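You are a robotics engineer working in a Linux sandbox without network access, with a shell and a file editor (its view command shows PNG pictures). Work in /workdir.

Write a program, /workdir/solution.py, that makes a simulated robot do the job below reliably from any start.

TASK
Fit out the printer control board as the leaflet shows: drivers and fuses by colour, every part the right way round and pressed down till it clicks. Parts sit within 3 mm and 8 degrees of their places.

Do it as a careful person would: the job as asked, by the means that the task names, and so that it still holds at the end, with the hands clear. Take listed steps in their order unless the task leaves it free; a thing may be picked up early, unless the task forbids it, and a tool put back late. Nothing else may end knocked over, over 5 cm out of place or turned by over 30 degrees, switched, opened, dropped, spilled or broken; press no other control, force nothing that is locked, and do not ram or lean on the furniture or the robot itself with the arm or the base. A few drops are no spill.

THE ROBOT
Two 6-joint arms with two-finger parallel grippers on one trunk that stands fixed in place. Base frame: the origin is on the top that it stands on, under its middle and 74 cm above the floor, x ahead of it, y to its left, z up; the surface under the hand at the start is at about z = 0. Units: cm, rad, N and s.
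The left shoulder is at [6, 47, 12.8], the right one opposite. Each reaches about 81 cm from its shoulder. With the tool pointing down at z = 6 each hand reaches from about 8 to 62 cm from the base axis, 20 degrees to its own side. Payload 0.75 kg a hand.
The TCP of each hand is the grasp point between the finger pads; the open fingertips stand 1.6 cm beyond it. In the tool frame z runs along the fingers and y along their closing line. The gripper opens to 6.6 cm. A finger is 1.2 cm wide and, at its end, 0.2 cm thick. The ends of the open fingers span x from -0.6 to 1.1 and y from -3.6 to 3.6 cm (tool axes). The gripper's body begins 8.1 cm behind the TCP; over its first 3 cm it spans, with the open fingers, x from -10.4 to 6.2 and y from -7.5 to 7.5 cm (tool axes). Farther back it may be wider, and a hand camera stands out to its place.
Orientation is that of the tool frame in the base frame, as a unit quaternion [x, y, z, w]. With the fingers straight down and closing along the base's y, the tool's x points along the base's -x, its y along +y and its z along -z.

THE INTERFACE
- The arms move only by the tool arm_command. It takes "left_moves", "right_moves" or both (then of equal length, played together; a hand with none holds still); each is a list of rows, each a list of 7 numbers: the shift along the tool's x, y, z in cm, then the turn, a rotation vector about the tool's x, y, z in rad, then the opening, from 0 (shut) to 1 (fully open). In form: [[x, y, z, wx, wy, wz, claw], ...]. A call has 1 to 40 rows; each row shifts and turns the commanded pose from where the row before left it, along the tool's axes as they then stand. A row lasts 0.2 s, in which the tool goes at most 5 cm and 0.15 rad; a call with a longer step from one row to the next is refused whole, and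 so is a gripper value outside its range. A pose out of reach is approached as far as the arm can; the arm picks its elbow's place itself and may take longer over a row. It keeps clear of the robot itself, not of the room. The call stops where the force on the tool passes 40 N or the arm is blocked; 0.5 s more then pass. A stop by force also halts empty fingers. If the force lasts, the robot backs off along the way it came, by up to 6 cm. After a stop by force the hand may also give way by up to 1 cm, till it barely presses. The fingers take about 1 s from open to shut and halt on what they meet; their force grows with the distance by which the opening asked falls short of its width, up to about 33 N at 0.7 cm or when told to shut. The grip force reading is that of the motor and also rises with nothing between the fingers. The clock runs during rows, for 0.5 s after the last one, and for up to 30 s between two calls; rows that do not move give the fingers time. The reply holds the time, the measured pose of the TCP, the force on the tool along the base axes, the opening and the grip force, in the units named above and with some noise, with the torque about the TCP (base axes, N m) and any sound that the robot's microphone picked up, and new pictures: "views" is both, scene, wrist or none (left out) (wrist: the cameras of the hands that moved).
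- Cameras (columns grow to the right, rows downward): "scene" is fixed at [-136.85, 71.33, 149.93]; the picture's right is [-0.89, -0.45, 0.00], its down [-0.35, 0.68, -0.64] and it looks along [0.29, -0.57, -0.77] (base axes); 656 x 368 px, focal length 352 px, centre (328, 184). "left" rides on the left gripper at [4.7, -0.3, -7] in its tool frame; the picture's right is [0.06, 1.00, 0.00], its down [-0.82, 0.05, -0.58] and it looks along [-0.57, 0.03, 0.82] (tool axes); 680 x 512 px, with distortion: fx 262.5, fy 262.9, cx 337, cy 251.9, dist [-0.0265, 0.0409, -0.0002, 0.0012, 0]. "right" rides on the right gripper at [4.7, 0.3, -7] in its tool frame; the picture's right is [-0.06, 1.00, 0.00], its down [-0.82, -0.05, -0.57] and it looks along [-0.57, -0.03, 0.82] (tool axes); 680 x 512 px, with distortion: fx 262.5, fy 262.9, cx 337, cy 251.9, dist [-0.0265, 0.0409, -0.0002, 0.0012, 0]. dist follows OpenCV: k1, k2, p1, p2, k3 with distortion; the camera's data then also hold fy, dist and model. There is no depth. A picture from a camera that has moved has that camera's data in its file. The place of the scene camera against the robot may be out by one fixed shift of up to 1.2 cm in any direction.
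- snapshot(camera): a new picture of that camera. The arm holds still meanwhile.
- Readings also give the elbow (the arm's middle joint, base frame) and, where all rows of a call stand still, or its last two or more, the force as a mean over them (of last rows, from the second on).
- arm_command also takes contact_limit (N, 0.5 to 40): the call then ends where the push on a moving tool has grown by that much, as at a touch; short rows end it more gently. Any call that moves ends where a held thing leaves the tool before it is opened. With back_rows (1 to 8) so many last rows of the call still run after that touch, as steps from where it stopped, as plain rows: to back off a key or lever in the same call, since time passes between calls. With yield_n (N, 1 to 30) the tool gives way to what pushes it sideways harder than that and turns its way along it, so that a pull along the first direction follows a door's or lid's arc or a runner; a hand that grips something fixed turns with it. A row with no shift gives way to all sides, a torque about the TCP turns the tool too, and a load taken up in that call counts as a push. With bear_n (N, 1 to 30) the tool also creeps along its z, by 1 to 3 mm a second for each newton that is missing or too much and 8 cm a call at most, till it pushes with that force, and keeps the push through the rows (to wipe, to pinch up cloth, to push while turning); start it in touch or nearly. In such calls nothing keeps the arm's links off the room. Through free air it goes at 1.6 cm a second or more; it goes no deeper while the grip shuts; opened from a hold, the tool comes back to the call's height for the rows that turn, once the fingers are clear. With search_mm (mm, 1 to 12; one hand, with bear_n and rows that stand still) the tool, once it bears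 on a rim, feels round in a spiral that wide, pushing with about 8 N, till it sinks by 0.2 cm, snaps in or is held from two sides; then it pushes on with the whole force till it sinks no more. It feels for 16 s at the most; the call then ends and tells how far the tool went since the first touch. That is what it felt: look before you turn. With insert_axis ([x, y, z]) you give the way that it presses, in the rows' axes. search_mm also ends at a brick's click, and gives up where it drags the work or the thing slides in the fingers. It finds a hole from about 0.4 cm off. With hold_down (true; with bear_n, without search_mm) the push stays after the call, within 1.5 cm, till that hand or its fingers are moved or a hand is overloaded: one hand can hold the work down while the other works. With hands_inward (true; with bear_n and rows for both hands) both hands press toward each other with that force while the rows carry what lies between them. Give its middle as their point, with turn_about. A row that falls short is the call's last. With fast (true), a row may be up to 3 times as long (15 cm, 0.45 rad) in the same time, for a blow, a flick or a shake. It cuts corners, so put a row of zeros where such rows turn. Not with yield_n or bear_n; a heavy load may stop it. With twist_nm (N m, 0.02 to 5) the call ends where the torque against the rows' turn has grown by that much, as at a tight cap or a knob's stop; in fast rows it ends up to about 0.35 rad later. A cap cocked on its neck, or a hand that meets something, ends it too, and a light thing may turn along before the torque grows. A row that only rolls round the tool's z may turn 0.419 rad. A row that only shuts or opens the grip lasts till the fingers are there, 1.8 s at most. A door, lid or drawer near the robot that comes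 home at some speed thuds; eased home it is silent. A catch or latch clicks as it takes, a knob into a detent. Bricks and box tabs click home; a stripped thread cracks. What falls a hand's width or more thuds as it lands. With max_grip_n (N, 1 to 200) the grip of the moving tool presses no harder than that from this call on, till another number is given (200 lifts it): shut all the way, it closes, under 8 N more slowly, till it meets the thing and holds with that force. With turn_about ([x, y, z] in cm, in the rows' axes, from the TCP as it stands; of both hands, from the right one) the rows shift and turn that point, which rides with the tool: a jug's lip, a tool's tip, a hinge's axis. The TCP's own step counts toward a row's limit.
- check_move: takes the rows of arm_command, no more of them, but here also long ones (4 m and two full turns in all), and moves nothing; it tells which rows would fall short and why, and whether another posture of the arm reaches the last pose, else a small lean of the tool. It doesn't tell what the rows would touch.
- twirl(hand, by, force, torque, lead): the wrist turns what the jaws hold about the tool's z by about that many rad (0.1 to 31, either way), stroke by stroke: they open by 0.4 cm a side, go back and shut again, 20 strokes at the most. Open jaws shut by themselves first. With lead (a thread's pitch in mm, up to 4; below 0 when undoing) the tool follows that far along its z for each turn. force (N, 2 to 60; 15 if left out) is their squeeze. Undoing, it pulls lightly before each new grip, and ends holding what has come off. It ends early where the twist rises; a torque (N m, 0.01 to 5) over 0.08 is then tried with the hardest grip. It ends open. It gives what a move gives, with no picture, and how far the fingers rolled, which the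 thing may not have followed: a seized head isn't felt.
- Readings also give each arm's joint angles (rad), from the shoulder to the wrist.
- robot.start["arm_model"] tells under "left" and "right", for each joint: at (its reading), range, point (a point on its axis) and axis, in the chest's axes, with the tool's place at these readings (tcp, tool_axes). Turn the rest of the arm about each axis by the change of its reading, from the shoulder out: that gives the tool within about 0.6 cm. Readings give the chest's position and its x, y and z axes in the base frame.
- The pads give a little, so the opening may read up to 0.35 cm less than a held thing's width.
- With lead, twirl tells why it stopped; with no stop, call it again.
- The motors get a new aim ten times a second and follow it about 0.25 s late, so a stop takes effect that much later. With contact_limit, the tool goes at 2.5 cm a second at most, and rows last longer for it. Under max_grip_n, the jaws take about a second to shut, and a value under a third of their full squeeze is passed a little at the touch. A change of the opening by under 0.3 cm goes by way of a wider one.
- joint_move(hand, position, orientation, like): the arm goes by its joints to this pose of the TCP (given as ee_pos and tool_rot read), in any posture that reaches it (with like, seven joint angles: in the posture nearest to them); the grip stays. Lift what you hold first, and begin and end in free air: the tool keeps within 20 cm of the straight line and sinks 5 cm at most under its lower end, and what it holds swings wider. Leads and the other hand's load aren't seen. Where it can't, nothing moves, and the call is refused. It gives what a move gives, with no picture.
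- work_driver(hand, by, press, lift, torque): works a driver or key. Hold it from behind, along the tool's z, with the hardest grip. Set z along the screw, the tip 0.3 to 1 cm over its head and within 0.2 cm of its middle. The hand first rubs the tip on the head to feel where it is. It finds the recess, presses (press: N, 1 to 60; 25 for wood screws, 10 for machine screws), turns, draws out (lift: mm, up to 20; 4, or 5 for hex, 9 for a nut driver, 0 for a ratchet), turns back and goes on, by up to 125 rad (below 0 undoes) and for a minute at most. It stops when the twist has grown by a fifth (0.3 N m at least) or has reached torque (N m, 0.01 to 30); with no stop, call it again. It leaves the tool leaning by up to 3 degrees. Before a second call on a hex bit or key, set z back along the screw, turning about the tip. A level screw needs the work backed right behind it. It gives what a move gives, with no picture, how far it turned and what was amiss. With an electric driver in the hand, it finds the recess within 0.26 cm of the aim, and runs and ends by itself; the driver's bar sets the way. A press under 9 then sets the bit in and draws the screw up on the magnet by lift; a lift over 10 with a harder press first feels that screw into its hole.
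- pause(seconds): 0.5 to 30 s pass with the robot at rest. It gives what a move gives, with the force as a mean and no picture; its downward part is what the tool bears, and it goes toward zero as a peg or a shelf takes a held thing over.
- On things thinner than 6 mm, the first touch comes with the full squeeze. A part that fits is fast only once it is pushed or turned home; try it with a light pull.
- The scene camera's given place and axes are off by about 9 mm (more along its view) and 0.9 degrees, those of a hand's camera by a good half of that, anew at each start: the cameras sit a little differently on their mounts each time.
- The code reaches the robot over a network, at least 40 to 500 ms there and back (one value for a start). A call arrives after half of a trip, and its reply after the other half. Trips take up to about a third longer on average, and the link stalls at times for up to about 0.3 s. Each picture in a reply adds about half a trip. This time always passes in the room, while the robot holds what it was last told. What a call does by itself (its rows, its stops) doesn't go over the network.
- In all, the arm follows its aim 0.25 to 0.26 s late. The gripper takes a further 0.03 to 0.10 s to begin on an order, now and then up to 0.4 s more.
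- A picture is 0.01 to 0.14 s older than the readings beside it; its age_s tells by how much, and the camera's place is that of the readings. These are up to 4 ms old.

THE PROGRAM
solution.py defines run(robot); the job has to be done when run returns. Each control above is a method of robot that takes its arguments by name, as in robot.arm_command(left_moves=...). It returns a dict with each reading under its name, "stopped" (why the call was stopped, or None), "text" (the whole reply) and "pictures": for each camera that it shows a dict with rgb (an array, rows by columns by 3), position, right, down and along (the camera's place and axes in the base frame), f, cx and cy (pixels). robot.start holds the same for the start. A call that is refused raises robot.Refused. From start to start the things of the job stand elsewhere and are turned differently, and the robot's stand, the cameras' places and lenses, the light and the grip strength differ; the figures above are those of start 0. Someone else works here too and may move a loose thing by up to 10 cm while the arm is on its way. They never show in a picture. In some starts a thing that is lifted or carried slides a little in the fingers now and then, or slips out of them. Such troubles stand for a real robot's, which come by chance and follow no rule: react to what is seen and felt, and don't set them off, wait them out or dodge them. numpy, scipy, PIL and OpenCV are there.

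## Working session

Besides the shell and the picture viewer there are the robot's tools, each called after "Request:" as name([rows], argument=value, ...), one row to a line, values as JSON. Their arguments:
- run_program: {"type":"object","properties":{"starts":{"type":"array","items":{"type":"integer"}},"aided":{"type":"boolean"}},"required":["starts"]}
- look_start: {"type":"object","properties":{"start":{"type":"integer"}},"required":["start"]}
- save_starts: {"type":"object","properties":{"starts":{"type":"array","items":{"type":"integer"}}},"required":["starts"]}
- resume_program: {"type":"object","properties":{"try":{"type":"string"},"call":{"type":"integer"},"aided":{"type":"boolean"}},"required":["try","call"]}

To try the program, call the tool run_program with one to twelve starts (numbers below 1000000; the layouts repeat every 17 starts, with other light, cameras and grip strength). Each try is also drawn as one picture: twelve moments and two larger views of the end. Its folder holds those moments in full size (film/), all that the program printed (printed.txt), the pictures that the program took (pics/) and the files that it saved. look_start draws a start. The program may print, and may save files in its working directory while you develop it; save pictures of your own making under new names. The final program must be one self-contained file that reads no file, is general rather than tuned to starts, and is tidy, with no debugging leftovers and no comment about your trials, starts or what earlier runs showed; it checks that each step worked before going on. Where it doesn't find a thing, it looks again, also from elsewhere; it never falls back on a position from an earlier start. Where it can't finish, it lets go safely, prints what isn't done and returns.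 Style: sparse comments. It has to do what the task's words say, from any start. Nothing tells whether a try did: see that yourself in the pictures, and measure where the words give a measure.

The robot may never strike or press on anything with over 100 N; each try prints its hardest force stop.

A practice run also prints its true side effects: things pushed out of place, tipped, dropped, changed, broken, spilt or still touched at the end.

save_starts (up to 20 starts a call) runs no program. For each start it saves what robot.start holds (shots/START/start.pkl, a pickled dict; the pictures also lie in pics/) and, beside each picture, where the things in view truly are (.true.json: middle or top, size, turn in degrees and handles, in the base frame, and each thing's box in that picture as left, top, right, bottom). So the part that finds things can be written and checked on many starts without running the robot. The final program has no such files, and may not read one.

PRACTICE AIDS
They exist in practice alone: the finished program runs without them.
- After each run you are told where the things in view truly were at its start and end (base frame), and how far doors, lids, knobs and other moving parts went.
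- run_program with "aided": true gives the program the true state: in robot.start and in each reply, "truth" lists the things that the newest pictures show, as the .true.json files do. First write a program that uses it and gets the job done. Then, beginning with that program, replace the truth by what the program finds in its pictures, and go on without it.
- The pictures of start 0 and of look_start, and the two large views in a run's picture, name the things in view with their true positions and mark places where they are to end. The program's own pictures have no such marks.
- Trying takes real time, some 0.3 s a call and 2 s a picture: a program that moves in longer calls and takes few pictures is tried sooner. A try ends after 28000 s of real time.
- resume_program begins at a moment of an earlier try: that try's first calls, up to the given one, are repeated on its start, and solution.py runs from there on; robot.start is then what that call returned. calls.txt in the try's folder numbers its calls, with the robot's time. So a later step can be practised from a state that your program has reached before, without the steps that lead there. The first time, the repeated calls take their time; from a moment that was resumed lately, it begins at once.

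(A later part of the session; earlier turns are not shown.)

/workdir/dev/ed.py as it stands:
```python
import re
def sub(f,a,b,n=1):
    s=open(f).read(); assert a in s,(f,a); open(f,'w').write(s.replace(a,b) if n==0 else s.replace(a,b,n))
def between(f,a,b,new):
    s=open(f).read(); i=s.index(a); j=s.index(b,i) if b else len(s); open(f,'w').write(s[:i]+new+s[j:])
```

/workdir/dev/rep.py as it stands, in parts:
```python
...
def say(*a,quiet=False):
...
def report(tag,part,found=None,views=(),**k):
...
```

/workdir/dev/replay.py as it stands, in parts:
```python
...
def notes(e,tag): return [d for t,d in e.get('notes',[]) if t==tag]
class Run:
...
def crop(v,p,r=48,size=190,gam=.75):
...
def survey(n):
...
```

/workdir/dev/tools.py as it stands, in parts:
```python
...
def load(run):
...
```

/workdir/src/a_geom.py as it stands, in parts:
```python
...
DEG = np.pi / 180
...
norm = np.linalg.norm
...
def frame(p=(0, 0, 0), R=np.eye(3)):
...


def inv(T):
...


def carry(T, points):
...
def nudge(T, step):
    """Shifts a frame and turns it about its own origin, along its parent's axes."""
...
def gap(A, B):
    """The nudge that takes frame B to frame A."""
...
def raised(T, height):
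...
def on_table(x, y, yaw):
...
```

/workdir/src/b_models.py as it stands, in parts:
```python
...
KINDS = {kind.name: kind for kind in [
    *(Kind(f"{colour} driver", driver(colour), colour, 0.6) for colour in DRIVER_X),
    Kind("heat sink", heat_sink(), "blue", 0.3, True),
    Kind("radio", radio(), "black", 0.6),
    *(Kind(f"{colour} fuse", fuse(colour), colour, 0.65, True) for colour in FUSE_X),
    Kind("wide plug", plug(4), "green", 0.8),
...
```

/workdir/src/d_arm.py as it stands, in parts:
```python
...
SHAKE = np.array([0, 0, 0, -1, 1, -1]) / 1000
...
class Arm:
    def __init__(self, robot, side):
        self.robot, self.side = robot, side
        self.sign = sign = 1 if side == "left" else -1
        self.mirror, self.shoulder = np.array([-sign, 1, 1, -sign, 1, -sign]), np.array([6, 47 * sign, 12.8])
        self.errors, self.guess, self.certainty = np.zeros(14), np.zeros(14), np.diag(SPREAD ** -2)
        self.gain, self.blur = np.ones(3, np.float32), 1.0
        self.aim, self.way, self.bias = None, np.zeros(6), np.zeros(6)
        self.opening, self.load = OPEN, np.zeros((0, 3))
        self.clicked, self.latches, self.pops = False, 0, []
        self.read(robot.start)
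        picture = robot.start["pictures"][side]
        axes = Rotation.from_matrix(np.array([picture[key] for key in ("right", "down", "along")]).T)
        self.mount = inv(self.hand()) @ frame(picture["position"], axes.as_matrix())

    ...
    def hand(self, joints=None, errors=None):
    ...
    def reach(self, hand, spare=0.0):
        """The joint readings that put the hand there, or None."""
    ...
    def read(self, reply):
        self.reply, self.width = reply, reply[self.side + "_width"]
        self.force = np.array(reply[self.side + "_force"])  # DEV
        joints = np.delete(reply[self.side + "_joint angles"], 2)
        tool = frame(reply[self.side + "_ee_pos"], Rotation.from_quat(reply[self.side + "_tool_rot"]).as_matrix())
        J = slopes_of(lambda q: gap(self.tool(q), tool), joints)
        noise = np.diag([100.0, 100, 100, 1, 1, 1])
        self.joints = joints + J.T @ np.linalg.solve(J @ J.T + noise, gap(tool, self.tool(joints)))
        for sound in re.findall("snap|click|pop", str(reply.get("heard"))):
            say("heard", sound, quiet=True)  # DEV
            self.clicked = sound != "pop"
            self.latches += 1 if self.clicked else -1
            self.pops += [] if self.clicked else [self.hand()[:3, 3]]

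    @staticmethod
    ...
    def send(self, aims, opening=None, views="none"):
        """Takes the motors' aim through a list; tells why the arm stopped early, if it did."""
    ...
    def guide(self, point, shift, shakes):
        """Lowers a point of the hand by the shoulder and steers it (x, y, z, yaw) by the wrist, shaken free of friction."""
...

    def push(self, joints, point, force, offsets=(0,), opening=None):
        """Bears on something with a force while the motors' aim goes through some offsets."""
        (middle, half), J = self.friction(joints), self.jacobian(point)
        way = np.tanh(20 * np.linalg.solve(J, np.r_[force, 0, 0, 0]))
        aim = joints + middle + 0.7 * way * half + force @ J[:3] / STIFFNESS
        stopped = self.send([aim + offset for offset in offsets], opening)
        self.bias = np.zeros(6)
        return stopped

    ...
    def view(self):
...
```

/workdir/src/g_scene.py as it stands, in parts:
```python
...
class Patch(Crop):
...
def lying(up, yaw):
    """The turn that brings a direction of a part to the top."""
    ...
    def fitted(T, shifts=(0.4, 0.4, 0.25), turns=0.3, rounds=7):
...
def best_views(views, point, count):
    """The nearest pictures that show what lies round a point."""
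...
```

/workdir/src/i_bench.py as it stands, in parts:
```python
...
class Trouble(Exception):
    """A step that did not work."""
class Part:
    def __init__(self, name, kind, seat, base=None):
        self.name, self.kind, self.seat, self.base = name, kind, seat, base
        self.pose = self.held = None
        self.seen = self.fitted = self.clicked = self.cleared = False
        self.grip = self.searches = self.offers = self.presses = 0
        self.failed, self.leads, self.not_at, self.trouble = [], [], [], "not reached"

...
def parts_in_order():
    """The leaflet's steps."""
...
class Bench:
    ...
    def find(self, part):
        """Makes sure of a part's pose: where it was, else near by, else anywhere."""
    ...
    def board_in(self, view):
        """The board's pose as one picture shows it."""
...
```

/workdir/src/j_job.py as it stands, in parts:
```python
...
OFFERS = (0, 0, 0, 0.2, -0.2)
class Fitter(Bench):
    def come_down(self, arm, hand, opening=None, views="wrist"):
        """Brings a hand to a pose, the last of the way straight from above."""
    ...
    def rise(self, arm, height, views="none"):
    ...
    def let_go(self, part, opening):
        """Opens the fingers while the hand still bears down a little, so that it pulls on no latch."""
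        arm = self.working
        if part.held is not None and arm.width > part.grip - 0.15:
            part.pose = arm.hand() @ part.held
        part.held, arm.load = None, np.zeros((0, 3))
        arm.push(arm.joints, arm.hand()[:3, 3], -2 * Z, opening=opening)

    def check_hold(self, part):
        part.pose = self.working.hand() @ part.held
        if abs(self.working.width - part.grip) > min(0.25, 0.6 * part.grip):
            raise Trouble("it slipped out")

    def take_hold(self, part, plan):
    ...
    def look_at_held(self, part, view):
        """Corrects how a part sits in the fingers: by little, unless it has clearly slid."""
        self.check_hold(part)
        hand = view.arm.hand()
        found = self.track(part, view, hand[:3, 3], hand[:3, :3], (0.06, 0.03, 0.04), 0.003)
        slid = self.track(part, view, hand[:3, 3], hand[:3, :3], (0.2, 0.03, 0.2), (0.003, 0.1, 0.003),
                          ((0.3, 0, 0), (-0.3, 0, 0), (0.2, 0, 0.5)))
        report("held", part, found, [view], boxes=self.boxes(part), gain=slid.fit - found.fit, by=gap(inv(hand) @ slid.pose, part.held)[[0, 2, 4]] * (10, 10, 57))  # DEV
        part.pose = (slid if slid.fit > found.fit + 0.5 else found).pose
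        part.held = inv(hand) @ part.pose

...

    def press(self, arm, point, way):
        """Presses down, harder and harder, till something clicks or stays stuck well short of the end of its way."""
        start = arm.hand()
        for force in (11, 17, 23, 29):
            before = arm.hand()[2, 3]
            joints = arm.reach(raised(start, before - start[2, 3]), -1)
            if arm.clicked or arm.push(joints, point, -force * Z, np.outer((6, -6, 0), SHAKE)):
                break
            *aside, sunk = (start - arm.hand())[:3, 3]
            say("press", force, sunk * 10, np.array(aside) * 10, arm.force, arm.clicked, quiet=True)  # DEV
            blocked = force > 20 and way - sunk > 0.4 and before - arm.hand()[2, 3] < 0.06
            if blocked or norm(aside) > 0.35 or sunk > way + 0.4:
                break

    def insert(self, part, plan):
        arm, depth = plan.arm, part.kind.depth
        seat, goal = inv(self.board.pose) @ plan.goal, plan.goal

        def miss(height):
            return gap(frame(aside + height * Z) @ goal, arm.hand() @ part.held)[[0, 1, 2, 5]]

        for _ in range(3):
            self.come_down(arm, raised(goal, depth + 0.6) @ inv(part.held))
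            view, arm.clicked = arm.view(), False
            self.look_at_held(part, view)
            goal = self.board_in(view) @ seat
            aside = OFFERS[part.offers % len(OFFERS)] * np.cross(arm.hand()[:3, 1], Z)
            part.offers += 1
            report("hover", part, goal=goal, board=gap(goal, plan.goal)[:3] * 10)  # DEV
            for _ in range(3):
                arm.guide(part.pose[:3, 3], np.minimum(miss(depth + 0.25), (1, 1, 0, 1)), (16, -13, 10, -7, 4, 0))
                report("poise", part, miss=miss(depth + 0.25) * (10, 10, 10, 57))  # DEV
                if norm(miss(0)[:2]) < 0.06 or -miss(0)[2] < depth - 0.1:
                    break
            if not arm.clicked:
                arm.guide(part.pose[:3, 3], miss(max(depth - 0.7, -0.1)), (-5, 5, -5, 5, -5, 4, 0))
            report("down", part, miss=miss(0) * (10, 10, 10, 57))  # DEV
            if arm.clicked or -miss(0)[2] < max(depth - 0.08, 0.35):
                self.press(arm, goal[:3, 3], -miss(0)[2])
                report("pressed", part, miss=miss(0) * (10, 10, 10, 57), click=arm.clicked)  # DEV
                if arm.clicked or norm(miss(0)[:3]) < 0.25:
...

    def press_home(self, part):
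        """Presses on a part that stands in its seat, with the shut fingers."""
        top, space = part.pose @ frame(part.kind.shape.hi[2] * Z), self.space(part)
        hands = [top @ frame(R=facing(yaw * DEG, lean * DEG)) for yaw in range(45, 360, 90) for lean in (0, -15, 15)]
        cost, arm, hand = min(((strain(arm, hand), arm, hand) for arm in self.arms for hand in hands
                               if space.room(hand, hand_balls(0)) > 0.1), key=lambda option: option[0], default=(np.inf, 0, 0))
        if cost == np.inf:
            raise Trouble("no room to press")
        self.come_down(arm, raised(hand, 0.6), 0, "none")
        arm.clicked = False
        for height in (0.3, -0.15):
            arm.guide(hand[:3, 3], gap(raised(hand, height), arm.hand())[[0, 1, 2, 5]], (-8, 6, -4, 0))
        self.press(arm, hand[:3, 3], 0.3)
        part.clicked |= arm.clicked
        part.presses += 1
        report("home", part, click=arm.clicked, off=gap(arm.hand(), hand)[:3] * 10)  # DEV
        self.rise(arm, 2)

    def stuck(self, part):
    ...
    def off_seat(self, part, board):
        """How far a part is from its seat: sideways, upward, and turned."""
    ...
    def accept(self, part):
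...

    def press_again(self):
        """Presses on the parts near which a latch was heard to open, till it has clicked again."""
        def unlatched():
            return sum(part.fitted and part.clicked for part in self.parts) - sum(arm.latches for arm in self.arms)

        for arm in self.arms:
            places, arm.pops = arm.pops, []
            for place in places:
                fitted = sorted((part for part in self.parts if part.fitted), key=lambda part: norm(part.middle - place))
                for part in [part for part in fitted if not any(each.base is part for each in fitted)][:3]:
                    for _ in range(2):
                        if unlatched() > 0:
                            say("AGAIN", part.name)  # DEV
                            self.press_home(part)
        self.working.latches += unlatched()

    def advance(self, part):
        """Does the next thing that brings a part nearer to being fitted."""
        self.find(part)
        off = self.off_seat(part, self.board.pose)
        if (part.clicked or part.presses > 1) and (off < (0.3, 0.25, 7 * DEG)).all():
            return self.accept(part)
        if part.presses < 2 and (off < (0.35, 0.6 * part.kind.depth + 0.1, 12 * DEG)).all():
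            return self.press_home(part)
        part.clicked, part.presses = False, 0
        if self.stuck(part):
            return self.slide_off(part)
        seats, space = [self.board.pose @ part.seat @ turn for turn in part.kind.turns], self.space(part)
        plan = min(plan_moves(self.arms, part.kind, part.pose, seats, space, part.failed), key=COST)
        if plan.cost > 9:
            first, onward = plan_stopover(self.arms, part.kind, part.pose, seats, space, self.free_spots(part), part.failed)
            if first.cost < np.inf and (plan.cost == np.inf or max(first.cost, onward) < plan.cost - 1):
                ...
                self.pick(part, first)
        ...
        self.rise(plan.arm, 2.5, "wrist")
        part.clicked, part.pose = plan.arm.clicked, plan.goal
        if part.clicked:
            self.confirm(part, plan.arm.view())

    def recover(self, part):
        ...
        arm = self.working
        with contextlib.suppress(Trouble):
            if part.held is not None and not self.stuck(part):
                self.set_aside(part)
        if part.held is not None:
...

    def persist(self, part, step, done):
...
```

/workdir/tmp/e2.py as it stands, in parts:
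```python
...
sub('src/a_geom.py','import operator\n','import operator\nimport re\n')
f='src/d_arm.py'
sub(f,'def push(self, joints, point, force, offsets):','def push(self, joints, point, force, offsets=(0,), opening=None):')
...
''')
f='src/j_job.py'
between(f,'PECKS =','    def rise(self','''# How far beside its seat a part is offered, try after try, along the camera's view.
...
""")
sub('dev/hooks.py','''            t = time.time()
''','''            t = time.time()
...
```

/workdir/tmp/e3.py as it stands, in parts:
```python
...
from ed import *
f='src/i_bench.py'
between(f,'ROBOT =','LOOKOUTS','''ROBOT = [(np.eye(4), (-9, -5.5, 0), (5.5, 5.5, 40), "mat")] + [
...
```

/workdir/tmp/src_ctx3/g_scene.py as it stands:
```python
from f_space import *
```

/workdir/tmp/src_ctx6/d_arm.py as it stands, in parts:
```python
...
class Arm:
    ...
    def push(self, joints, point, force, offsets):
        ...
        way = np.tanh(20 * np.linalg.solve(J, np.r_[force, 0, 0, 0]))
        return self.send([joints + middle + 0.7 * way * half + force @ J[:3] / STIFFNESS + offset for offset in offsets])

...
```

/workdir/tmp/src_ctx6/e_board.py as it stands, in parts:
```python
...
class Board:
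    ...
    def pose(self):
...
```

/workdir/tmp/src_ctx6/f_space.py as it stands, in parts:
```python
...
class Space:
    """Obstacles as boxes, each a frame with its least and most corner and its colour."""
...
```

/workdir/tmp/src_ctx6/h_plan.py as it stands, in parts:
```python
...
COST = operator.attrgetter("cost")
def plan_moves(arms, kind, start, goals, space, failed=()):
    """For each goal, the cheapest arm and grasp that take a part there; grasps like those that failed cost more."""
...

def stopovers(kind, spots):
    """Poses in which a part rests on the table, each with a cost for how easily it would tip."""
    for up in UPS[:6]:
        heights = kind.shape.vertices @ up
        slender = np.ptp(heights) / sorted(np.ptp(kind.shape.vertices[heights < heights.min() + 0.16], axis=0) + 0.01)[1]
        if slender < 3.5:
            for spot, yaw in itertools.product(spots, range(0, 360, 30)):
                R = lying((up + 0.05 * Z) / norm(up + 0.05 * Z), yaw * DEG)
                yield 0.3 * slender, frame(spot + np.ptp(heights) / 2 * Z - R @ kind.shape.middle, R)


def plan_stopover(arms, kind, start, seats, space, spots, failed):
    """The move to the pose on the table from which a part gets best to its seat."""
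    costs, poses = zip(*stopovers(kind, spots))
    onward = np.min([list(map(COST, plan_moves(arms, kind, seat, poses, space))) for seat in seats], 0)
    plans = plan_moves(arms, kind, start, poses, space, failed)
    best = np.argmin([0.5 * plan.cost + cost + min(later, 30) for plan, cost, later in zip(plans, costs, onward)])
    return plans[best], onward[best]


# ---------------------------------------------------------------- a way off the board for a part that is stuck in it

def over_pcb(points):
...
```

```bash
cd /workdir; cp -r src tmp/src_ctx7; cat > tmp/e1.py <<'EOF'
from ed import *
D,J='src/d_arm.py','src/j_job.py'
sub(D,'self.clicked, self.latches, self.pops = False, 0, []','self.sound, self.latches, self.pops = None, 0, []')
sub(D,'''        for sound in re.findall("snap|click|pop", str(reply.get("heard"))):
            say("heard", sound, quiet=True)  # DEV
            self.clicked = sound != "pop"
            self.latches += 1 if self.clicked else -1
            self.pops += [] if self.clicked else [self.hand()[:3, 3]]
''','''        for self.sound in re.findall("snap|click|pop", str(reply.get("heard"))):
            say("heard", self.sound, quiet=True)  # DEV
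            self.latches += 1 if self.clicked else -1
            self.pops += [] if self.clicked else [self.hand()[:3, 3]]

    @property
    def clicked(self):
        return self.sound in ("snap", "click")
''')
sub(J,'''        arm.push(arm.joints, arm.hand()[:3, 3], -2 * Z, opening=opening)
''','''        arm.push(arm.joints, arm.hand()[:3, 3], -2 * Z)
        arm.send([], opening)
''')
sub(D,'''offsets=(0,), opening=None):''','''offsets=(0,)):''')
sub(D,'''for offset in offsets], opening)''','''for offset in offsets])''')
sub(J,'''    def check_hold(self, part):
        part.pose = self.working.hand() @ part.held
        if abs(self.working.width - part.grip) > min(0.25, 0.6 * part.grip):
            raise Trouble("it slipped out")
''','''    def check_hold(self, part, stopped=None):
        part.pose = self.working.hand() @ part.held
        if stopped or abs(self.working.width - part.grip) > min(0.25, 0.6 * part.grip):
            raise Trouble(stopped or "it slipped out")
''')
sub(J,'''(slid if slid.fit > found.fit + 0.5 else found).pose''','''(slid if slid.fit > found.fit + 0.5 and slid.agreement > found.agreement else found).pose''')
between(J,'    def press(self, arm, point, way):','    def press_home(self, part):','''    def press(self, arm, point, way):
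        """Presses down, harder and harder, till something is heard or stays stuck well short of the end of its way."""
        start = arm.hand()
        for force in (11, 17, 23, 29):
            before = arm.hand()[2, 3]
            joints = arm.reach(raised(start, before - start[2, 3]), -1)
            stopped = arm.push(joints, point, -force * Z, np.outer((6, -6, 0), SHAKE) * (not arm.clicked))
            *aside, sunk = (start - arm.hand())[:3, 3]
            say("press", force, sunk * 10, np.array(aside) * 10, arm.force, arm.clicked, quiet=True)  # DEV
            blocked = force > 20 and way - sunk > 0.4 and before - arm.hand()[2, 3] < 0.06
            if stopped or arm.sound or blocked or norm(aside) > 0.35 or sunk > way + 0.4:
                break

    def insert(self, part, plan):
        arm, depth = plan.arm, part.kind.depth
        seat, goal = inv(self.board.pose) @ plan.goal, plan.goal

        def miss(height):
            return gap(frame(aside + height * Z) @ goal, arm.hand() @ part.held)[[0, 1, 2, 5]]

        def lower(height, shakes):
            self.check_hold(part, arm.guide(part.pose[:3, 3], np.minimum(miss(height), (1, 1, 0, 1)), shakes))
            return norm(miss(0)[:2]), -miss(0)[2]

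        for _ in range(3):
            self.come_down(arm, raised(goal, depth + 0.9) @ inv(part.held))
            view, arm.sound = arm.view(), None
            self.look_at_held(part, view)
            goal = self.board_in(view) @ seat
            aside = OFFERS[part.offers % len(OFFERS)] * np.cross(arm.hand()[:3, 1], Z)
            part.offers += 1
            report("hover", part, goal=goal, board=gap(goal, plan.goal)[:3] * 10)  # DEV
            for clearance in (0.65, 0.4, 0.25, 0.25):
                beside, above = lower(depth + clearance, (16, -13, 10, -7, 4, 0))
                report("poise", part, miss=miss(depth) * (10, 10, 10, 57))  # DEV
                if above < depth + (0.35 if beside < 0.06 else 0):
                    break
            if beside < 0.25 and not arm.sound:
                beside, above = lower(0.2 if part.base else depth - 0.7, (-5, 5, -5, 5, -5, 4, 0))
            report("down", part, miss=miss(0) * (10, 10, 10, 57))  # DEV
            if arm.clicked or not arm.sound and beside < 0.3 and above < max(depth - 0.08, 0.4):
                self.press(arm, goal[:3, 3], above)
                report("pressed", part, miss=miss(0) * (10, 10, 10, 57), click=arm.clicked)  # DEV
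                if arm.clicked or not arm.sound and norm(miss(0)[:3]) < 0.25:
                    return
                if not arm.sound:
                    self.rise(arm, depth + 1)
                    break
            self.rise(arm, depth + 1)
        raise Trouble("it did not go in")

''')
sub(J,'''        arm.clicked = False
        for height in (0.3, -0.15):''','''        arm.sound = None
        for height in (0.3, -0.15):''')
sub(J,'''        part.clicked |= arm.clicked
        part.presses += 1
''','''        part.clicked = arm.clicked
''')
between(J,'    def press_again(self):','        if self.stuck(part):\n            return self.slide_off','''    def fit_again(self, latest):
        """Takes out and puts in the parts near which a latch was heard to open, till as many have shut again."""
        def unlatched():
            return sum(part.fitted for part in self.parts) - sum(arm.latches for arm in self.arms)

        places = np.array([place for arm in self.arms for place in arm.pops]).reshape(-1, 3)
        on_top = [part for part in self.parts if part.fitted and not any(each.fitted and each.base is part for each in self.parts)]
        on_top.sort(key=lambda part: norm(places - part.middle, axis=1).min(initial=99) + 5 * (part is latest))
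        for part in on_top[:3]:
            if unlatched() > 0:
                say("AGAIN", part.name)  # DEV
                part.fitted, part.clicked, part.pressed = False, False, True
                self.board.features.pop(part, None)
                self.persist(part, self.advance, lambda: part.fitted)
        self.working.latches += unlatched()
        for arm in self.arms:
            arm.pops.clear()

    def advance(self, part):
        """Does the next thing that brings a part nearer to being fitted."""
        self.find(part)
        off = self.off_seat(part, self.board.pose)
        if part.clicked and (off < (0.6, 0.35, 10 * DEG)).all():
            return self.accept(part)
        if not part.pressed and (off < (0.4, 0.6 * part.kind.depth + 0.1, 12 * DEG)).all():
            part.pressed = True
            return self.press_home(part)
        part.clicked = False
''')
sub(J,'''        part.clicked, part.pose = plan.arm.clicked, plan.goal
''','''        part.clicked, part.pressed, part.pose = plan.arm.clicked, bool(plan.arm.sound), plan.goal
''')
sub(J,'''                with contextlib.suppress(Trouble):
                    self.press_again()
''','''                self.fit_again(part)
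''')
sub('src/i_bench.py','''self.clicked = self.cleared = False
        self.grip = self.searches = self.offers = self.presses = 0''','''self.clicked = self.pressed = self.cleared = False
        self.grip = self.searches = self.offers = 0''')
sub('dev/hooks.py','2400','3300')
EOF
./py tmp/e1.py; cat >> dev/replay.py <<'EOF'
def space_at(R,i):
    d=[d for t in('exam','pre') for d in notes(R.L[i],t)][-1]; return d
EOF
cat > dev/t_stage.py <<'EOF'
from replay import *
from j_job import *
np.set_printoptions(precision=2,suppress=True)
R=Run('runs/022_start27/log.pkl'); arms=list(R.arms.values())
for i in (342,357,375,392):
    d=space_at(R,i); k=KINDS[d['kind']]; sp=Space(d['boxes']); T=d['found']
    p=[p for p in parts_in_order() if p.kind is k][0]; seats=[R.B@p.seat@u for u in k.turns]
    print(i,T[:3,:3].T.ravel(),carry(T,k.shape.vertices)[:,2].min(),[ [round(x.cost,1) for x in plan_moves(arms,k,raised(T,h),seats,sp)] for h in(0,.05,.1)])
    a,b=plan_stopover(arms,k,T,seats,sp,[np.array([34.5,0,0])],[]); print('   ',a.cost,b,a.goal[:3,:3].T.ravel(),carry(a.goal,k.shape.vertices)[:,2].min(),[round(x.cost,1) for x in plan_moves(arms,k,a.goal,seats,sp)])
EOF
./py dev/t_stage.py; grep -n "def lying" -A8 src/*.py; grep -n "UPS" src/*.py
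```

```text
342 [ 0.01 -0.   -1.    0.87  0.5   0.01  0.5  -0.87  0.01] -0.06982700604249006 [[inf, inf], [np.float64(10.7), inf], [np.float64(9.4), inf]]
    3.7052713399115547 6.530969947564042 [ 0.02  0.04 -1.   -0.87  0.5   0.    0.5   0.86  0.05] -0.01318371790553366 [np.float64(6.5), inf]
357 [-0.    0.   -1.   -0.87  0.5   0.    0.5   0.87 -0.  ] -0.02067291217554329 [[inf, inf], [inf, inf], [inf, inf]]
    3.614982065840084 6.530969947564042 [ 0.02  0.04 -1.   -0.87  0.5   0.    0.5   0.86  0.05] -0.01318371790553366 [np.float64(6.5), inf]
375 [ 0.    0.   -1.   -0.87  0.5  -0.    0.5   0.87  0.  ] -0.06147008428435802 [[inf, inf], [inf, inf], [inf, inf]]
    3.699665687754626 6.530969947564042 [ 0.02  0.04 -1.   -0.87  0.5   0.    0.5   0.86  0.05] -0.01318371790553366 [np.float64(6.5), inf]
392 [ 0.    0.   -1.   -0.87  0.5  -0.    0.5   0.87  0.  ] -0.07189899686595247 [[inf, inf], [inf, inf], [inf, inf]]
    3.722983657607686 6.530969947564042 [ 0.02  0.04 -1.   -0.87  0.5   0.    0.5   0.86  0.05] -0.01318371790553366 [np.float64(6.5), inf]
src/g_scene.py:118:def lying(up, yaw):
src/g_scene.py-119-    """The turn that brings a direction of a part to the top."""
src/g_scene.py-120-    return rot(yaw * Z) @ rot(np.arccos(up[2]) * X) @ rot(np.arctan2(*up[:2]) * Z)
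src/g_scene.py-121-
src/g_scene.py-122-
src/g_scene.py-123-def guesses(patches, kind, point, turns):
src/g_scene.py-124-    """For each turn the best pose on a coarse grid round a point, the likeliest first."""
src/g_scene.py-125-    shape, steps, options = kind.shape, np.arange(-SPAN, SPAN, 0.12), []
src/g_scene.py-126-    grid = np.array(list(itertools.product(point[0] + steps, point[1] + steps, SUPPORTS)))
src/g_scene.py:7:UPS = sorted((np.array(up) / norm(up) for up in itertools.product((0, 1, -1), repeat=3) if any(up)), key=np.count_nonzero)
src/g_scene.py:109:    up = max(UPS[:6], key=lambda up: T[2, :3] @ up)
src/g_scene.py:166:    turns = [lying(up, yaw * DEG) for up in UPS[:26 if close else 18 if kind.name == "radio" else 6] for yaw in range(0, 360, 20)
src/h_plan.py:102:    for up in UPS[:6]:
```

```bash
cd /workdir; sed -n 130,290p src/g_scene.py
```

```text
        options.append((scores.max() * (1 if abs(R[2]).max() > 0.99 else 0.93),
                        frame(places[scores.argmax()] - R @ shape.middle, R)))
    return [T for _, T in sorted(options, key=lambda option: -option[0])]


def distinct(kind, poses, count):
    kept = []
    for T in poses:
        if len(kept) < count and all(kind.turn_between(T, other) > 0.6 for other in kept):
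            kept.append(T)
    return kept


def adjust(patches, kind, T, doubt, guess=None, **options):
    T, _, matches = refine([(patch, kind.shape) for patch in patches], T, inv(doubt), guess, **options)
    return judge(patches, kind, T, matches)


def recognise(views, kind, point, space, close, slots, hints=()):
    """The pose near a point in which a part explains some pictures best."""
    def fitted(T, shifts=(0.4, 0.4, 0.25), turns=0.3, rounds=7):
        doubt = doubt_about(carry(T, kind.shape.middle), T, np.eye(3), shifts, turns)
        return adjust(patches, kind, T, doubt, rounds=rounds, slack=0.08 if close else 0.15)

    def expected(found):
        return any(kind.turn_between(found.pose, T) < 0.25 and norm((found.pose - T)[:3, 3]) < 0.6 for T in slots)

    def worth(found):
        lowest = carry(found.pose, kind.shape.vertices)[:, 2].min()
        odd = 0.04 * (resting(kind.shape, found.pose) is None) + 0.5 * max(-0.25 - lowest, lowest - 3, 0)
        return found.score - odd * abs(found.score) + 0.7 * expected(found)

    def ranked(found):
        return sorted(found, key=worth, reverse=True)

    patches = [Patch(view, kind, point, 11, space) for view in views]
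    turns = [lying(up, yaw * DEG) for up in UPS[:26 if close else 18 if kind.name == "radio" else 6] for yaw in range(0, 360, 20)
             if len(kind.turns) == 1 or (*up[:2], yaw < 180) > (0, 0, False)]
    starts = distinct(kind, guesses(patches, kind, point, turns), 8 if close else 3)
    found = ranked([*map(fitted, starts), *(fitted(T, turns=0.05) for T in (*slots, *hints))])
    if not close:
        return found[0]
    others = ranked(judge(patches, kind, found[0].pose @ turn) for turn in kind.lookalikes)
    found = ranked([*found, *map(fitted, distinct(kind, [each.pose for each in others], 7))])
    patches = [Patch(view, kind, found[0].middle, 40, space) for view in views]
    found = ranked(fitted(T, rounds=10) for T in distinct(kind, [each.pose for each in found], 3))
    found = ranked([*found, *(fitted(found[0].pose @ frame(R=rot(turn * Z))) for turn in (0, np.pi))])
    flat = resting(kind.shape, found[0].pose)
    best = found[0] if flat is None else fitted(flat, (0.4, 0.4, 0.06), (0.008, 0.008, 0.2))
    rivals = [worth(each) for each in found if kind.turn_between(each.pose, best.pose) > 0.4]
    best.lead = worth(found[0]) - max(rivals, default=0)
    best.belief = min(best.fit / kind.good_fit, 1.5) + best.agreement + 0.5 * min(best.lead, 1) + 0.8 * expected(best)
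    return best


# ---------------------------------------------------------------- the table from above

CELL = 0.25
GRID = np.dstack(np.meshgrid(np.arange(-6, 64, CELL), np.arange(-58, 42, CELL)))


def cell_of(points):
    return (points[..., :2] - GRID[0, 0]) / CELL


def tinted(rgb, red, blue, dark, light):
    tint = np.log((rgb[..., ::2] + 1) / (rgb[..., 1:2] + 1))
    return (abs(tint - (red, blue)) < 0.065).all(2) & (dark < rgb[..., 1]) & (rgb[..., 1] < light)


class Chart:
    """Pictures laid over each other at some height, the nearer ones counting more."""

    def __init__(self, views, height):
        self.layers = []
        for view in views:
            points = carry(inv(view.camera), np.dstack([GRID, np.zeros(GRID.shape[:2]) + height]))
            pixels = view.project(points).astype(np.float32)
            weight = cv2.remap(view.clear, pixels, None, cv2.INTER_NEAREST) * (points[..., 2] > 1)
            self.layers.append((cv2.remap(smooth(view.rgb, 0.7), pixels, None, cv2.INTER_LINEAR),
                                (weight * (view.camera[2, 3] / norm(points, axis=2)) ** 4).astype(np.float32)))
        self.weight = sum(weight for _, weight in self.layers)

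    def share(self, test, *values):
        return sum(test(rgb, *values) * weight for rgb, weight in self.layers) / (self.weight + 0.01)

    def holders(self):
        """The poses of the grey trays that show in full, by their number."""
        grey = (smooth(self.share(tinted, -0.02, 0.11, 30, 140), 1) > 0.45).astype(np.uint8)
        found, light = {}, self.share(lambda rgb: np.minimum(rgb[..., 1], 110))
        for contour in cv2.findContours(grey, cv2.RETR_EXTERNAL, cv2.CHAIN_APPROX_NONE)[0]:
            middle, size, angle = cv2.minAreaRect(contour)
            if abs(min(size) * CELL - 10.8) < 1.5 and abs(max(size) * CELL - 15.6) < 1.5:
                def misses(x):
                    local = (GRID[0, 0] + contour[:, 0] * CELL - x[:2]) @ rot(x[2] * Z)[:2, :2]
                    return (abs(local) - x[3:] / 2).max(1)

                yaw = ((angle + 90 * (size[0] > size[1])) % 180 - 180) * DEG
                x = least_squares(misses, [*GRID[0, 0] + np.multiply(middle, CELL), yaw, 10.8, 15.6], loss="cauchy", f_scale=0.15).x
                poses = [(number, on_table(*x[:2], x[2] + turn)) for number in (0, 1) for turn in (0, np.pi)]
                found.update([min(poses, key=lambda pose: light[footprint(HOLDERS[pose[0]].placed(pose[1])[1:], 0)].mean())])
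        return found

    def leaflets(self):
        """Boxes for the white sheets that lean back behind the work."""
        white = smooth(self.share(tinted, 0, 0, 110, 400), 1) > 0.5
        count, labels = cv2.connectedComponents((white & (GRID[..., 0] > 40)).astype(np.uint8))
        boxes = []
        for mask in (labels == label for label in range(1, count)):
            if mask.sum() * CELL ** 2 > 30:
                front = GRID[mask.any(1), mask[mask.any(1)].argmax(1)]
                slope, offset = siegelslopes(front[:, 0], front[:, 1])
                ends = front[abs(front[:, 0] - slope * front[:, 1] - offset) < 0.8, 1] * np.hypot(1, slope)
                T = on_table(offset, 0, -np.arctan(slope)) @ frame(R=rot(27 * DEG * Y))
                boxes.append((T, (0, ends.min() - 0.5, 0), (14, ends.max() + 0.5, 31), "mirror"))
        return boxes

    def clutter(self, known):
        """Boxes for whatever else lies on the mat."""
        other = (self.share(tinted, -0.133, -0.064, 70, 215) < 0.35) & (self.weight > 0.05) & ~footprint(known, 1)
        other = cv2.morphologyEx(other.astype(np.uint8), cv2.MORPH_OPEN, np.ones((3, 3), np.uint8))
        rectangles = map(cv2.minAreaRect, cv2.findContours(other, cv2.RETR_EXTERNAL, cv2.CHAIN_APPROX_SIMPLE)[0])
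        return [(on_table(*GRID[0, 0] + np.multiply(middle, CELL), angle * DEG), (-w * CELL / 2, -d * CELL / 2, 0),
                 (w * CELL / 2, d * CELL / 2, 2.6), "mat") for middle, (w, d), angle in rectangles if w * d * CELL ** 2 < 200]

    def spots(self, colour, known, allowed):
        """The middles of small patches of a colour that no known thing accounts for, the clearest first."""
        if colour == "black":
            share = self.share(tinted, 0, -0.03, 75, 400) + self.share(lambda rgb: rgb.max(2) < 55)
        else:
            share = self.share(likeness, colour)
        twins = ("mirror", "white", "grey", "black") if colour == "black" else (colour,)
        share = share * ~footprint([box for box in known if box[3] in twins and box[2][2] > 1], 0.25)
        strength = smooth(share, 0.5 / CELL) - 1.4 * smooth(share, 1.5 / CELL)
        peaks = (strength == grow(strength, 4)) & (strength > 0.025) & allowed
        return [np.r_[spot, 1.3] for spot in GRID[peaks][np.argsort(-strength[peaks])]]


def footprint(boxes, margin):
    mask = np.zeros(GRID.shape[:2], np.uint8)
    for T, lo, hi, _ in boxes:
        corners = cell_of(carry(T, lo + CORNERS * np.subtract(hi, lo)))
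        cv2.fillConvexPoly(mask, cv2.convexHull(np.rint(corners).astype(np.int32)), 1)
    return grow(mask, int(margin / CELL)) > 0


def best_views(views, point, count):
    """The nearest pictures that show what lies round a point."""
    def shows(view):
        points = carry(inv(view.camera), point + 1.8 * (CORNERS - 0.5))
        return points[:, 2].min() > 3 and map_coordinates(view.clear, view.project(points).T[::-1], order=0).all()

    return sorted(filter(shows, views), key=lambda view: norm(view.camera[:3, 3] - point))[:count]
```

```bash
cd /workdir; cat > dev/t_stage.py <<'EOF'
from replay import *
from j_job import *
np.set_printoptions(precision=2,suppress=True)
R=Run('runs/022_start27/log.pkl'); arms=list(R.arms.values())
d=space_at(R,357); k=KINDS[d['kind']]; sp=Space(d['boxes'][:40]); T=d['found']; print(R.place)
sp=Space(d['boxes'])
p=[p for p in parts_in_order() if p.kind is k][0]; seats=[R.B@p.seat@u for u in k.turns]
for spot in ((34.5,0),(34.5,-6),(38,-2),(12,-18)):
  s=''
  for yaw in range(0,360,10):
    Rm=lying(-X,yaw*DEG); P=frame(np.r_[spot,.24]-Rm@k.shape.middle,Rm)
    pl=min(plan_moves(arms,k,P,seats,sp),key=COST)
    if pl.cost<np.inf: s+=' %d:%s%.1f/%.0f'%(yaw,pl.arm.side[0],pl.cost,np.arccos(-(P@pl.grasp)[2,2])/DEG)
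  print(spot,s)
EOF
./py dev/t_stage.py; sed -n 100,117p src/g_scene.py; grep -n SUPPORTS src/*.py | head -1
```

```text
[23.53 -3.79 -1.57]
(34.5, 0)  0:r7.3/52 10:r7.4/52 20:r8.6/52 30:r10.8/52 40:r10.9/52 50:r7.3/52 350:r7.8/52
(34.5, -6) 
(38, -2)  10:r7.3/52 20:r7.1/52 30:r7.2/52 350:r9.9/52
(12, -18)  20:r7.7/52 30:r7.4/52 60:r8.2/52 70:r8.2/52 80:r7.1/52 90:r7.2/52 100:r7.2/52 250:r7.2/52 260:r7.2/52 270:r7.2/52 280:r7.2/52 290:r7.2/52 300:r7.3/52 310:r7.4/52 320:r7.8/52
def judge(patches, kind, T, matches=None):
    matches = matches or [Match(patch, kind.shape, inv(patch.camera) @ T) for patch in patches]
    score, area, agreeing, telling, rough = sum((merit(match) for match in matches if match.seen > 0.2), np.zeros(5))
    return SimpleNamespace(kind=kind, pose=T, middle=carry(T, kind.shape.middle), score=score / len(patches),
                           fit=score / (area + 0.5), agreement=agreeing / (telling + 0.1), rough=rough / (area + 0.1))


def resting(shape, T):
    """The pose flat on the nearest support that T stands for, or None if T is clearly tilted."""
    up = max(UPS[:6], key=lambda up: T[2, :3] @ up)
    if T[2, :3] @ up < np.cos(8 * DEG):
        return None
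    R = rot(np.cross(T[:3, :3] @ up, Z)) @ T[:3, :3]
    T = frame(carry(T, shape.middle) - R @ shape.middle, R)
    drops = np.array([0, 0.6, 0.78, PCB]) - carry(T, shape.corners)[:, 2].min()
    return raised(T, min(drops, key=abs) * (abs(drops).min() < 0.25))


src/g_scene.py:6:SUPPORTS = np.array([0, 0.65, PCB, PCB + 0.7])
```

```bash
cd /workdir; cat > tmp/e2.py <<'EOF'
from ed import *
H,J='src/h_plan.py','src/j_job.py'
between(H,'def stopovers(kind, spots):','# ---------------------------------------------------------------- a way off','''def stopovers(kind, spots):
    """Poses in which a part rests on the table, each with a cost for how easily it would tip."""
    for up in UPS[:6]:
        heights = kind.shape.vertices @ up
        slender = np.ptp(heights) / sorted(np.ptp(kind.shape.vertices[heights < heights.min() + 0.16], axis=0) + 0.01)[1]
        if slender < 3.5:
            for spot, R in itertools.product(spots, [lying(up, yaw) for yaw in YAWS]):
                yield 0.3 * slender, frame(spot + np.ptp(heights) / 2 * Z - R @ kind.shape.middle, R)


def plan_stopover(arms, kind, start, seats, space, spots, failed):
    """The move to the pose on the table from which, even if it lands askew, a part gets best to its seat."""
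    costs, poses = zip(*stopovers(kind, spots))
    onward = np.min([list(map(COST, plan_moves(arms, kind, seat, poses, space))) for seat in seats], 0)
    askew = grey_dilation(np.minimum(onward, 30).reshape(-1, len(YAWS)), (1, 3), mode="wrap").ravel()
    plans = plan_moves(arms, kind, start, poses, space, failed)
    costs = [0.5 * plan.cost + cost + 9 * (norm(gap(pose, start)) < 0.7) for plan, cost, pose in zip(plans, costs, poses)]
    best = np.argmin(costs + np.minimum(onward, 30) + 0.1 * askew)
    return plans[best], onward[best]


''')
sub('src/g_scene.py','''turns = [lying(up, yaw * DEG) for up in UPS[:26 if close else 18 if kind.name == "radio" else 6] for yaw in range(0, 360, 20)
             if len(kind.turns) == 1 or (*up[:2], yaw < 180) > (0, 0, False)]''','''turns = [lying(up, yaw) for up in UPS[:26 if close else 18 if kind.name == "radio" else 6] for yaw in YAWS
             if len(kind.turns) == 1 or (*up[:2], yaw < 3) > (0, 0, False)]''')
sub('src/g_scene.py','''UPS = sorted(''','''YAWS = np.arange(0, 360, 20) * DEG
UPS = sorted(''')
sub(J,'''        plan = min(plan_moves(self.arms, part.kind, part.pose, seats, space, part.failed), key=COST)
''','''        lowest = carry(part.pose, part.kind.shape.vertices)[:, 2].min()
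        start = raised(part.pose, -lowest * (lowest < 0.15))
        plan = min(plan_moves(self.arms, part.kind, start, seats, space, part.failed), key=COST)
''')
sub(J,'''plan_stopover(self.arms, part.kind, part.pose, seats''','''plan_stopover(self.arms, part.kind, start, seats''')
EOF
./py tmp/e2.py; head -22 src/a_geom.py
```

```text
"""Fits out the printer control board: finds each part, turns it upright, plugs it in and checks it."""
import contextlib
import functools
import itertools
import operator
import re
from types import SimpleNamespace

import cv2
import numpy as np
from scipy.linalg import block_diag
from scipy.ndimage import map_coordinates
from scipy.optimize import least_squares
from scipy.sparse import diags
from scipy.sparse.csgraph import dijkstra
from scipy.spatial.transform import Rotation
from scipy.stats import siegelslopes

# ---------------------------------------------------------------- geometry (cm, rad)

X, Y, Z = np.eye(3)
DEG = np.pi / 180
```

```bash
cd /workdir; sed -i 's/from scipy.ndimage import map_coordinates/from scipy.ndimage import grey_dilation, map_coordinates/' src/a_geom.py; cat > dev/t_stage.py <<'EOF'
from replay import *
from j_job import *
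import time
np.set_printoptions(precision=2,suppress=True)
R=Run('runs/022_start27/log.pkl'); arms=list(R.arms.values())
for i in (326,357,):
    d=space_at(R,i); k=KINDS[d['kind']]; sp=Space(d['boxes']); T=d['found']; T=raised(T,-carry(T,k.shape.vertices)[:,2].min())
    p=[p for p in parts_in_order() if p.kind is k][0]; seats=[R.B@p.seat@u for u in k.turns]; t=time.time()
    a,b=plan_stopover(arms,k,T,seats,sp,[np.array([34.5,0,0]),np.array([12,-18,0]),np.array([44,0,0])],[]); print('   ',a.cost,b,a.goal[:3].T.ravel(),time.time()-t)
    for y in (-8,0,8): print([round(x.cost,1) for x in plan_moves(arms,k,nudge(a.goal,np.r_[0,0,0,0,0,y*DEG]),seats,sp)])
EOF
./py dev/t_stage.py; ./py dev/t_plan.py 0,1,2,5,7,8,12,15,16
```

```text
    4.221232401689635 7.077099836702276 [  0.    -0.     1.    -0.17   0.98   0.    -0.98  -0.17   0.    12.92 -17.84   0.24] 8.223815679550171
[inf, np.float64(7.2)]
[inf, np.float64(7.2)]
[inf, np.float64(7.2)]
    3.5083040388237587 7.077099836702276 [ -0.    -0.    -1.     0.17  -0.98   0.    -0.98  -0.17   0.    12.92 -17.84   0.24] 12.760257959365845
[np.float64(7.2), inf]
[np.float64(7.2), inf]
[np.float64(7.2), inf]
0 10 42s  pink driver t180 inf;[7.3 6.6 (([39.8, -0.7]), ([ 0., -1.,  0.])) 19s] brown fuse t108 inf;[4.6 6.6 (([39.8, -9.1]), ([-1.,  0.,  0.])) 14s] red fuse t90 6.4;
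  SLIDE blue fuse 3.9 right w1.9 h1.48 n37 [ 6.8 -1.8]->[11.2 -1.4] turn -15 5s;
1 12 55s 
  SLIDE pink driver inf 0s; brown fuse t90 inf;[3.4 7.0 (([33.7,  0.9]), ([-1.,  0.,  0.])) 11s] red fuse t90 6.7; blue fuse t90 6.6; narrow plug t90 inf;[3.1 6.1 (([33.6, -1.1]), ([-1.,  0.,  0.])) 15s] relay t90 inf;[2.5 5.0 (([33.5,  1.4]), ([-1.,  0.,  0.])) 26s]
2 12 9s  brown fuse t90 inf;[4.2 inf (([13.9, -0.2]), ([-1.,  0.,  0.])) 6s] red fuse t90 6.6;
  SLIDE blue fuse inf 0s;
5 7 16s 
  SLIDE radio 26.7 left w1.7 h1.07 n73 [-4.3 -0.3]->[-11.9   1.2] turn -60 6s; brown fuse t90 6.6; red fuse t90 7.6;
  SLIDE blue fuse 4.1 right w1.9 h1.48 n44 [ 6.  -2.2]->[ 6.9 -7.3] turn -15 3s;
  SLIDE relay 3.1 right w2.0 h1.59 n11 [ 2.5 -6.1]->[ 2.5 -7.4] turn 0 5s;
7 9 24s  brown fuse t90 inf;[3.4 7.0 (([34.4,  0.9]), ([-1.,  0.,  0.])) 11s] red fuse t90 inf;[3.4 6.8 (([34.4,  0.9]), ([-1.,  0.,  0.])) 9s]
  SLIDE blue fuse 5.4 right w1.9 h1.48 n32 [ 4.2 -3.9]->[ 4.3 -7.3] turn -45 2s;
8 9 18s 
  SLIDE brown fuse 5.4 right w1.9 h1.48 n33 [-0.7  3.5]->[-0.9  7.4] turn 0 4s; red fuse t90 6.6; blue fuse t90 inf;[3.4 6.8 (([35.4, -1.3]), ([-1.,  0.,  0.])) 11s]
12 10 54s  pink driver t180 inf;[7.5 7.2 (([35.3, -9.4]), ([ 0., -1.,  0.])) 20s]
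  SLIDE radio 5.8 right w1.7 h1.07 n66 [3.9 0.4]->[11.2  1.9] turn -30 7s; brown fuse t90 inf;[3.5 6.9 (([34.9, -0.9]), ([-1.,  0.,  0.])) 11s] red fuse t90 6.5; blue fuse t90 inf;[3.4 6.8 (([34.9, -0.9]), ([-1.,  0.,  0.])) 15s]
15 14 24s 
  SLIDE brown fuse 2.7 right w1.9 h1.08 n9 [10.   0.1]->[11.   0.1] turn 0 5s; red fuse t90 inf;[4.9 6.7 (([39.2, -9.1]), ([-1.,  0.,  0.])) 15s]
  SLIDE blue fuse 5.9 right w1.9 h1.48 n24 [ 7.4 -4.7]->[ 6.9 -7.3] turn 15 2s;
16 9 21s  brown fuse t90 inf;[3.4 7.2 (([33.7,  0.9]), ([-1.,  0.,  0.])) 10s] red fuse t90 6.7;
  SLIDE relay 1.8 right w2.0 h1.59 n8 [10.5 -1.4]->[11.3 -1.4] turn 0 9s;
```

```bash
cd /workdir; cat > tmp/v1.py <<'EOF'
from replay import *
np.set_printoptions(precision=1,suppress=True)
LS=load('data/layouts.pkl')
rows=[]
for n,name in ((1,'pink motor'),(2,'blue fuse'),(5,'radio'),(12,'radio'),(13,'radio'),(16,'narrow'),(11,'brown'),(14,'yellow motor')):
    arms,vs,place,T=survey(n); B=on_table(*place)
    t=[t for t in T if name in t['name']][0]; p=np.array(t['centre'],float)
    print(n,t['name'],carry(inv(B),p),t['tilt'],t['yaw'],t.get('size'))
    import g_scene
    b=g_scene.best_views(vs,p,3)
    rows.append(np.vstack([crop(v,p,45,200) for v in (b*3)[:3]]))
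cv2.imwrite('tmp/v.png',np.hstack(rows)[...,::-1])
EOF
./py tmp/v1.py; ls data runs | head -80
```

```text
1 pink motor driver [-10.6  -1.6   1.3] 0 77.0 [1.6, 2.0, 1.1]
2 blue fuse [-2.5  1.3  1.7] 0 62.0 [0.5, 1.9, 1.9]
5 radio module [-3.8  0.2  1.5] 1 -30.0 [2.6, 1.6, 1.5]
12 radio module [3.7 0.1 1.5] 1 -55.0 [2.6, 1.6, 1.5]
13 radio module [19.2 -2.9  1.4] 4 -67.0 [2.6, 1.6, 1.5]
16 narrow terminal plug [22.3 12.6  1.8] 0 29.0 [1.5, 1.3, 2.3]
11 brown fuse [24.4 -6.1  1.6] 1 167.0 [0.5, 1.9, 1.9]
14 yellow motor driver [-27.4   0.    1.2] 1 75.0 [1.6, 2.0, 1.1]
data:
004_start0.pkl
005_start0.pkl
005_start1.pkl
005_start2.pkl
005_start3.pkl
005_start4.pkl
005_start5.pkl
006_start10.pkl
006_start11.pkl
006_start12.pkl
006_start13.pkl
006_start14.pkl
006_start15.pkl
006_start16.pkl
006_start17.pkl
006_start6.pkl
006_start7.pkl
006_start8.pkl
006_start9.pkl
007_start8.pkl
009_start1.pkl
009_start5.pkl
010_start2.pkl
010_start7.pkl
011_start12.pkl
011_start3.pkl
011_start6.pkl
012_start0.pkl
012_start12.pkl
012_start2.pkl
012_start4.pkl
013_start1.pkl
013_start12.pkl
013_start2.pkl
013_start5.pkl
014_start5.pkl
015_start5.pkl
016_start12.pkl
017_start1.pkl
ba0.pkl
ba2.pkl
boardpar.pkl
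layouts.pkl
mounts.pkl
obs0.pkl
obs1.pkl
survey_calib.pkl
tables.pkl
track0.pkl
track1.pkl

runs:
003_start0
004_start0
005_start0
005_start1
005_start2
005_start3
005_start4
005_start5
006_start10
006_start11
006_start12
006_start13
006_start14
006_start15
006_start16
006_start17
006_start6
006_start7
006_start8
006_start9
007_start8
009_start1
009_start5
010_start2
010_start7
011_start12
011_start3
```

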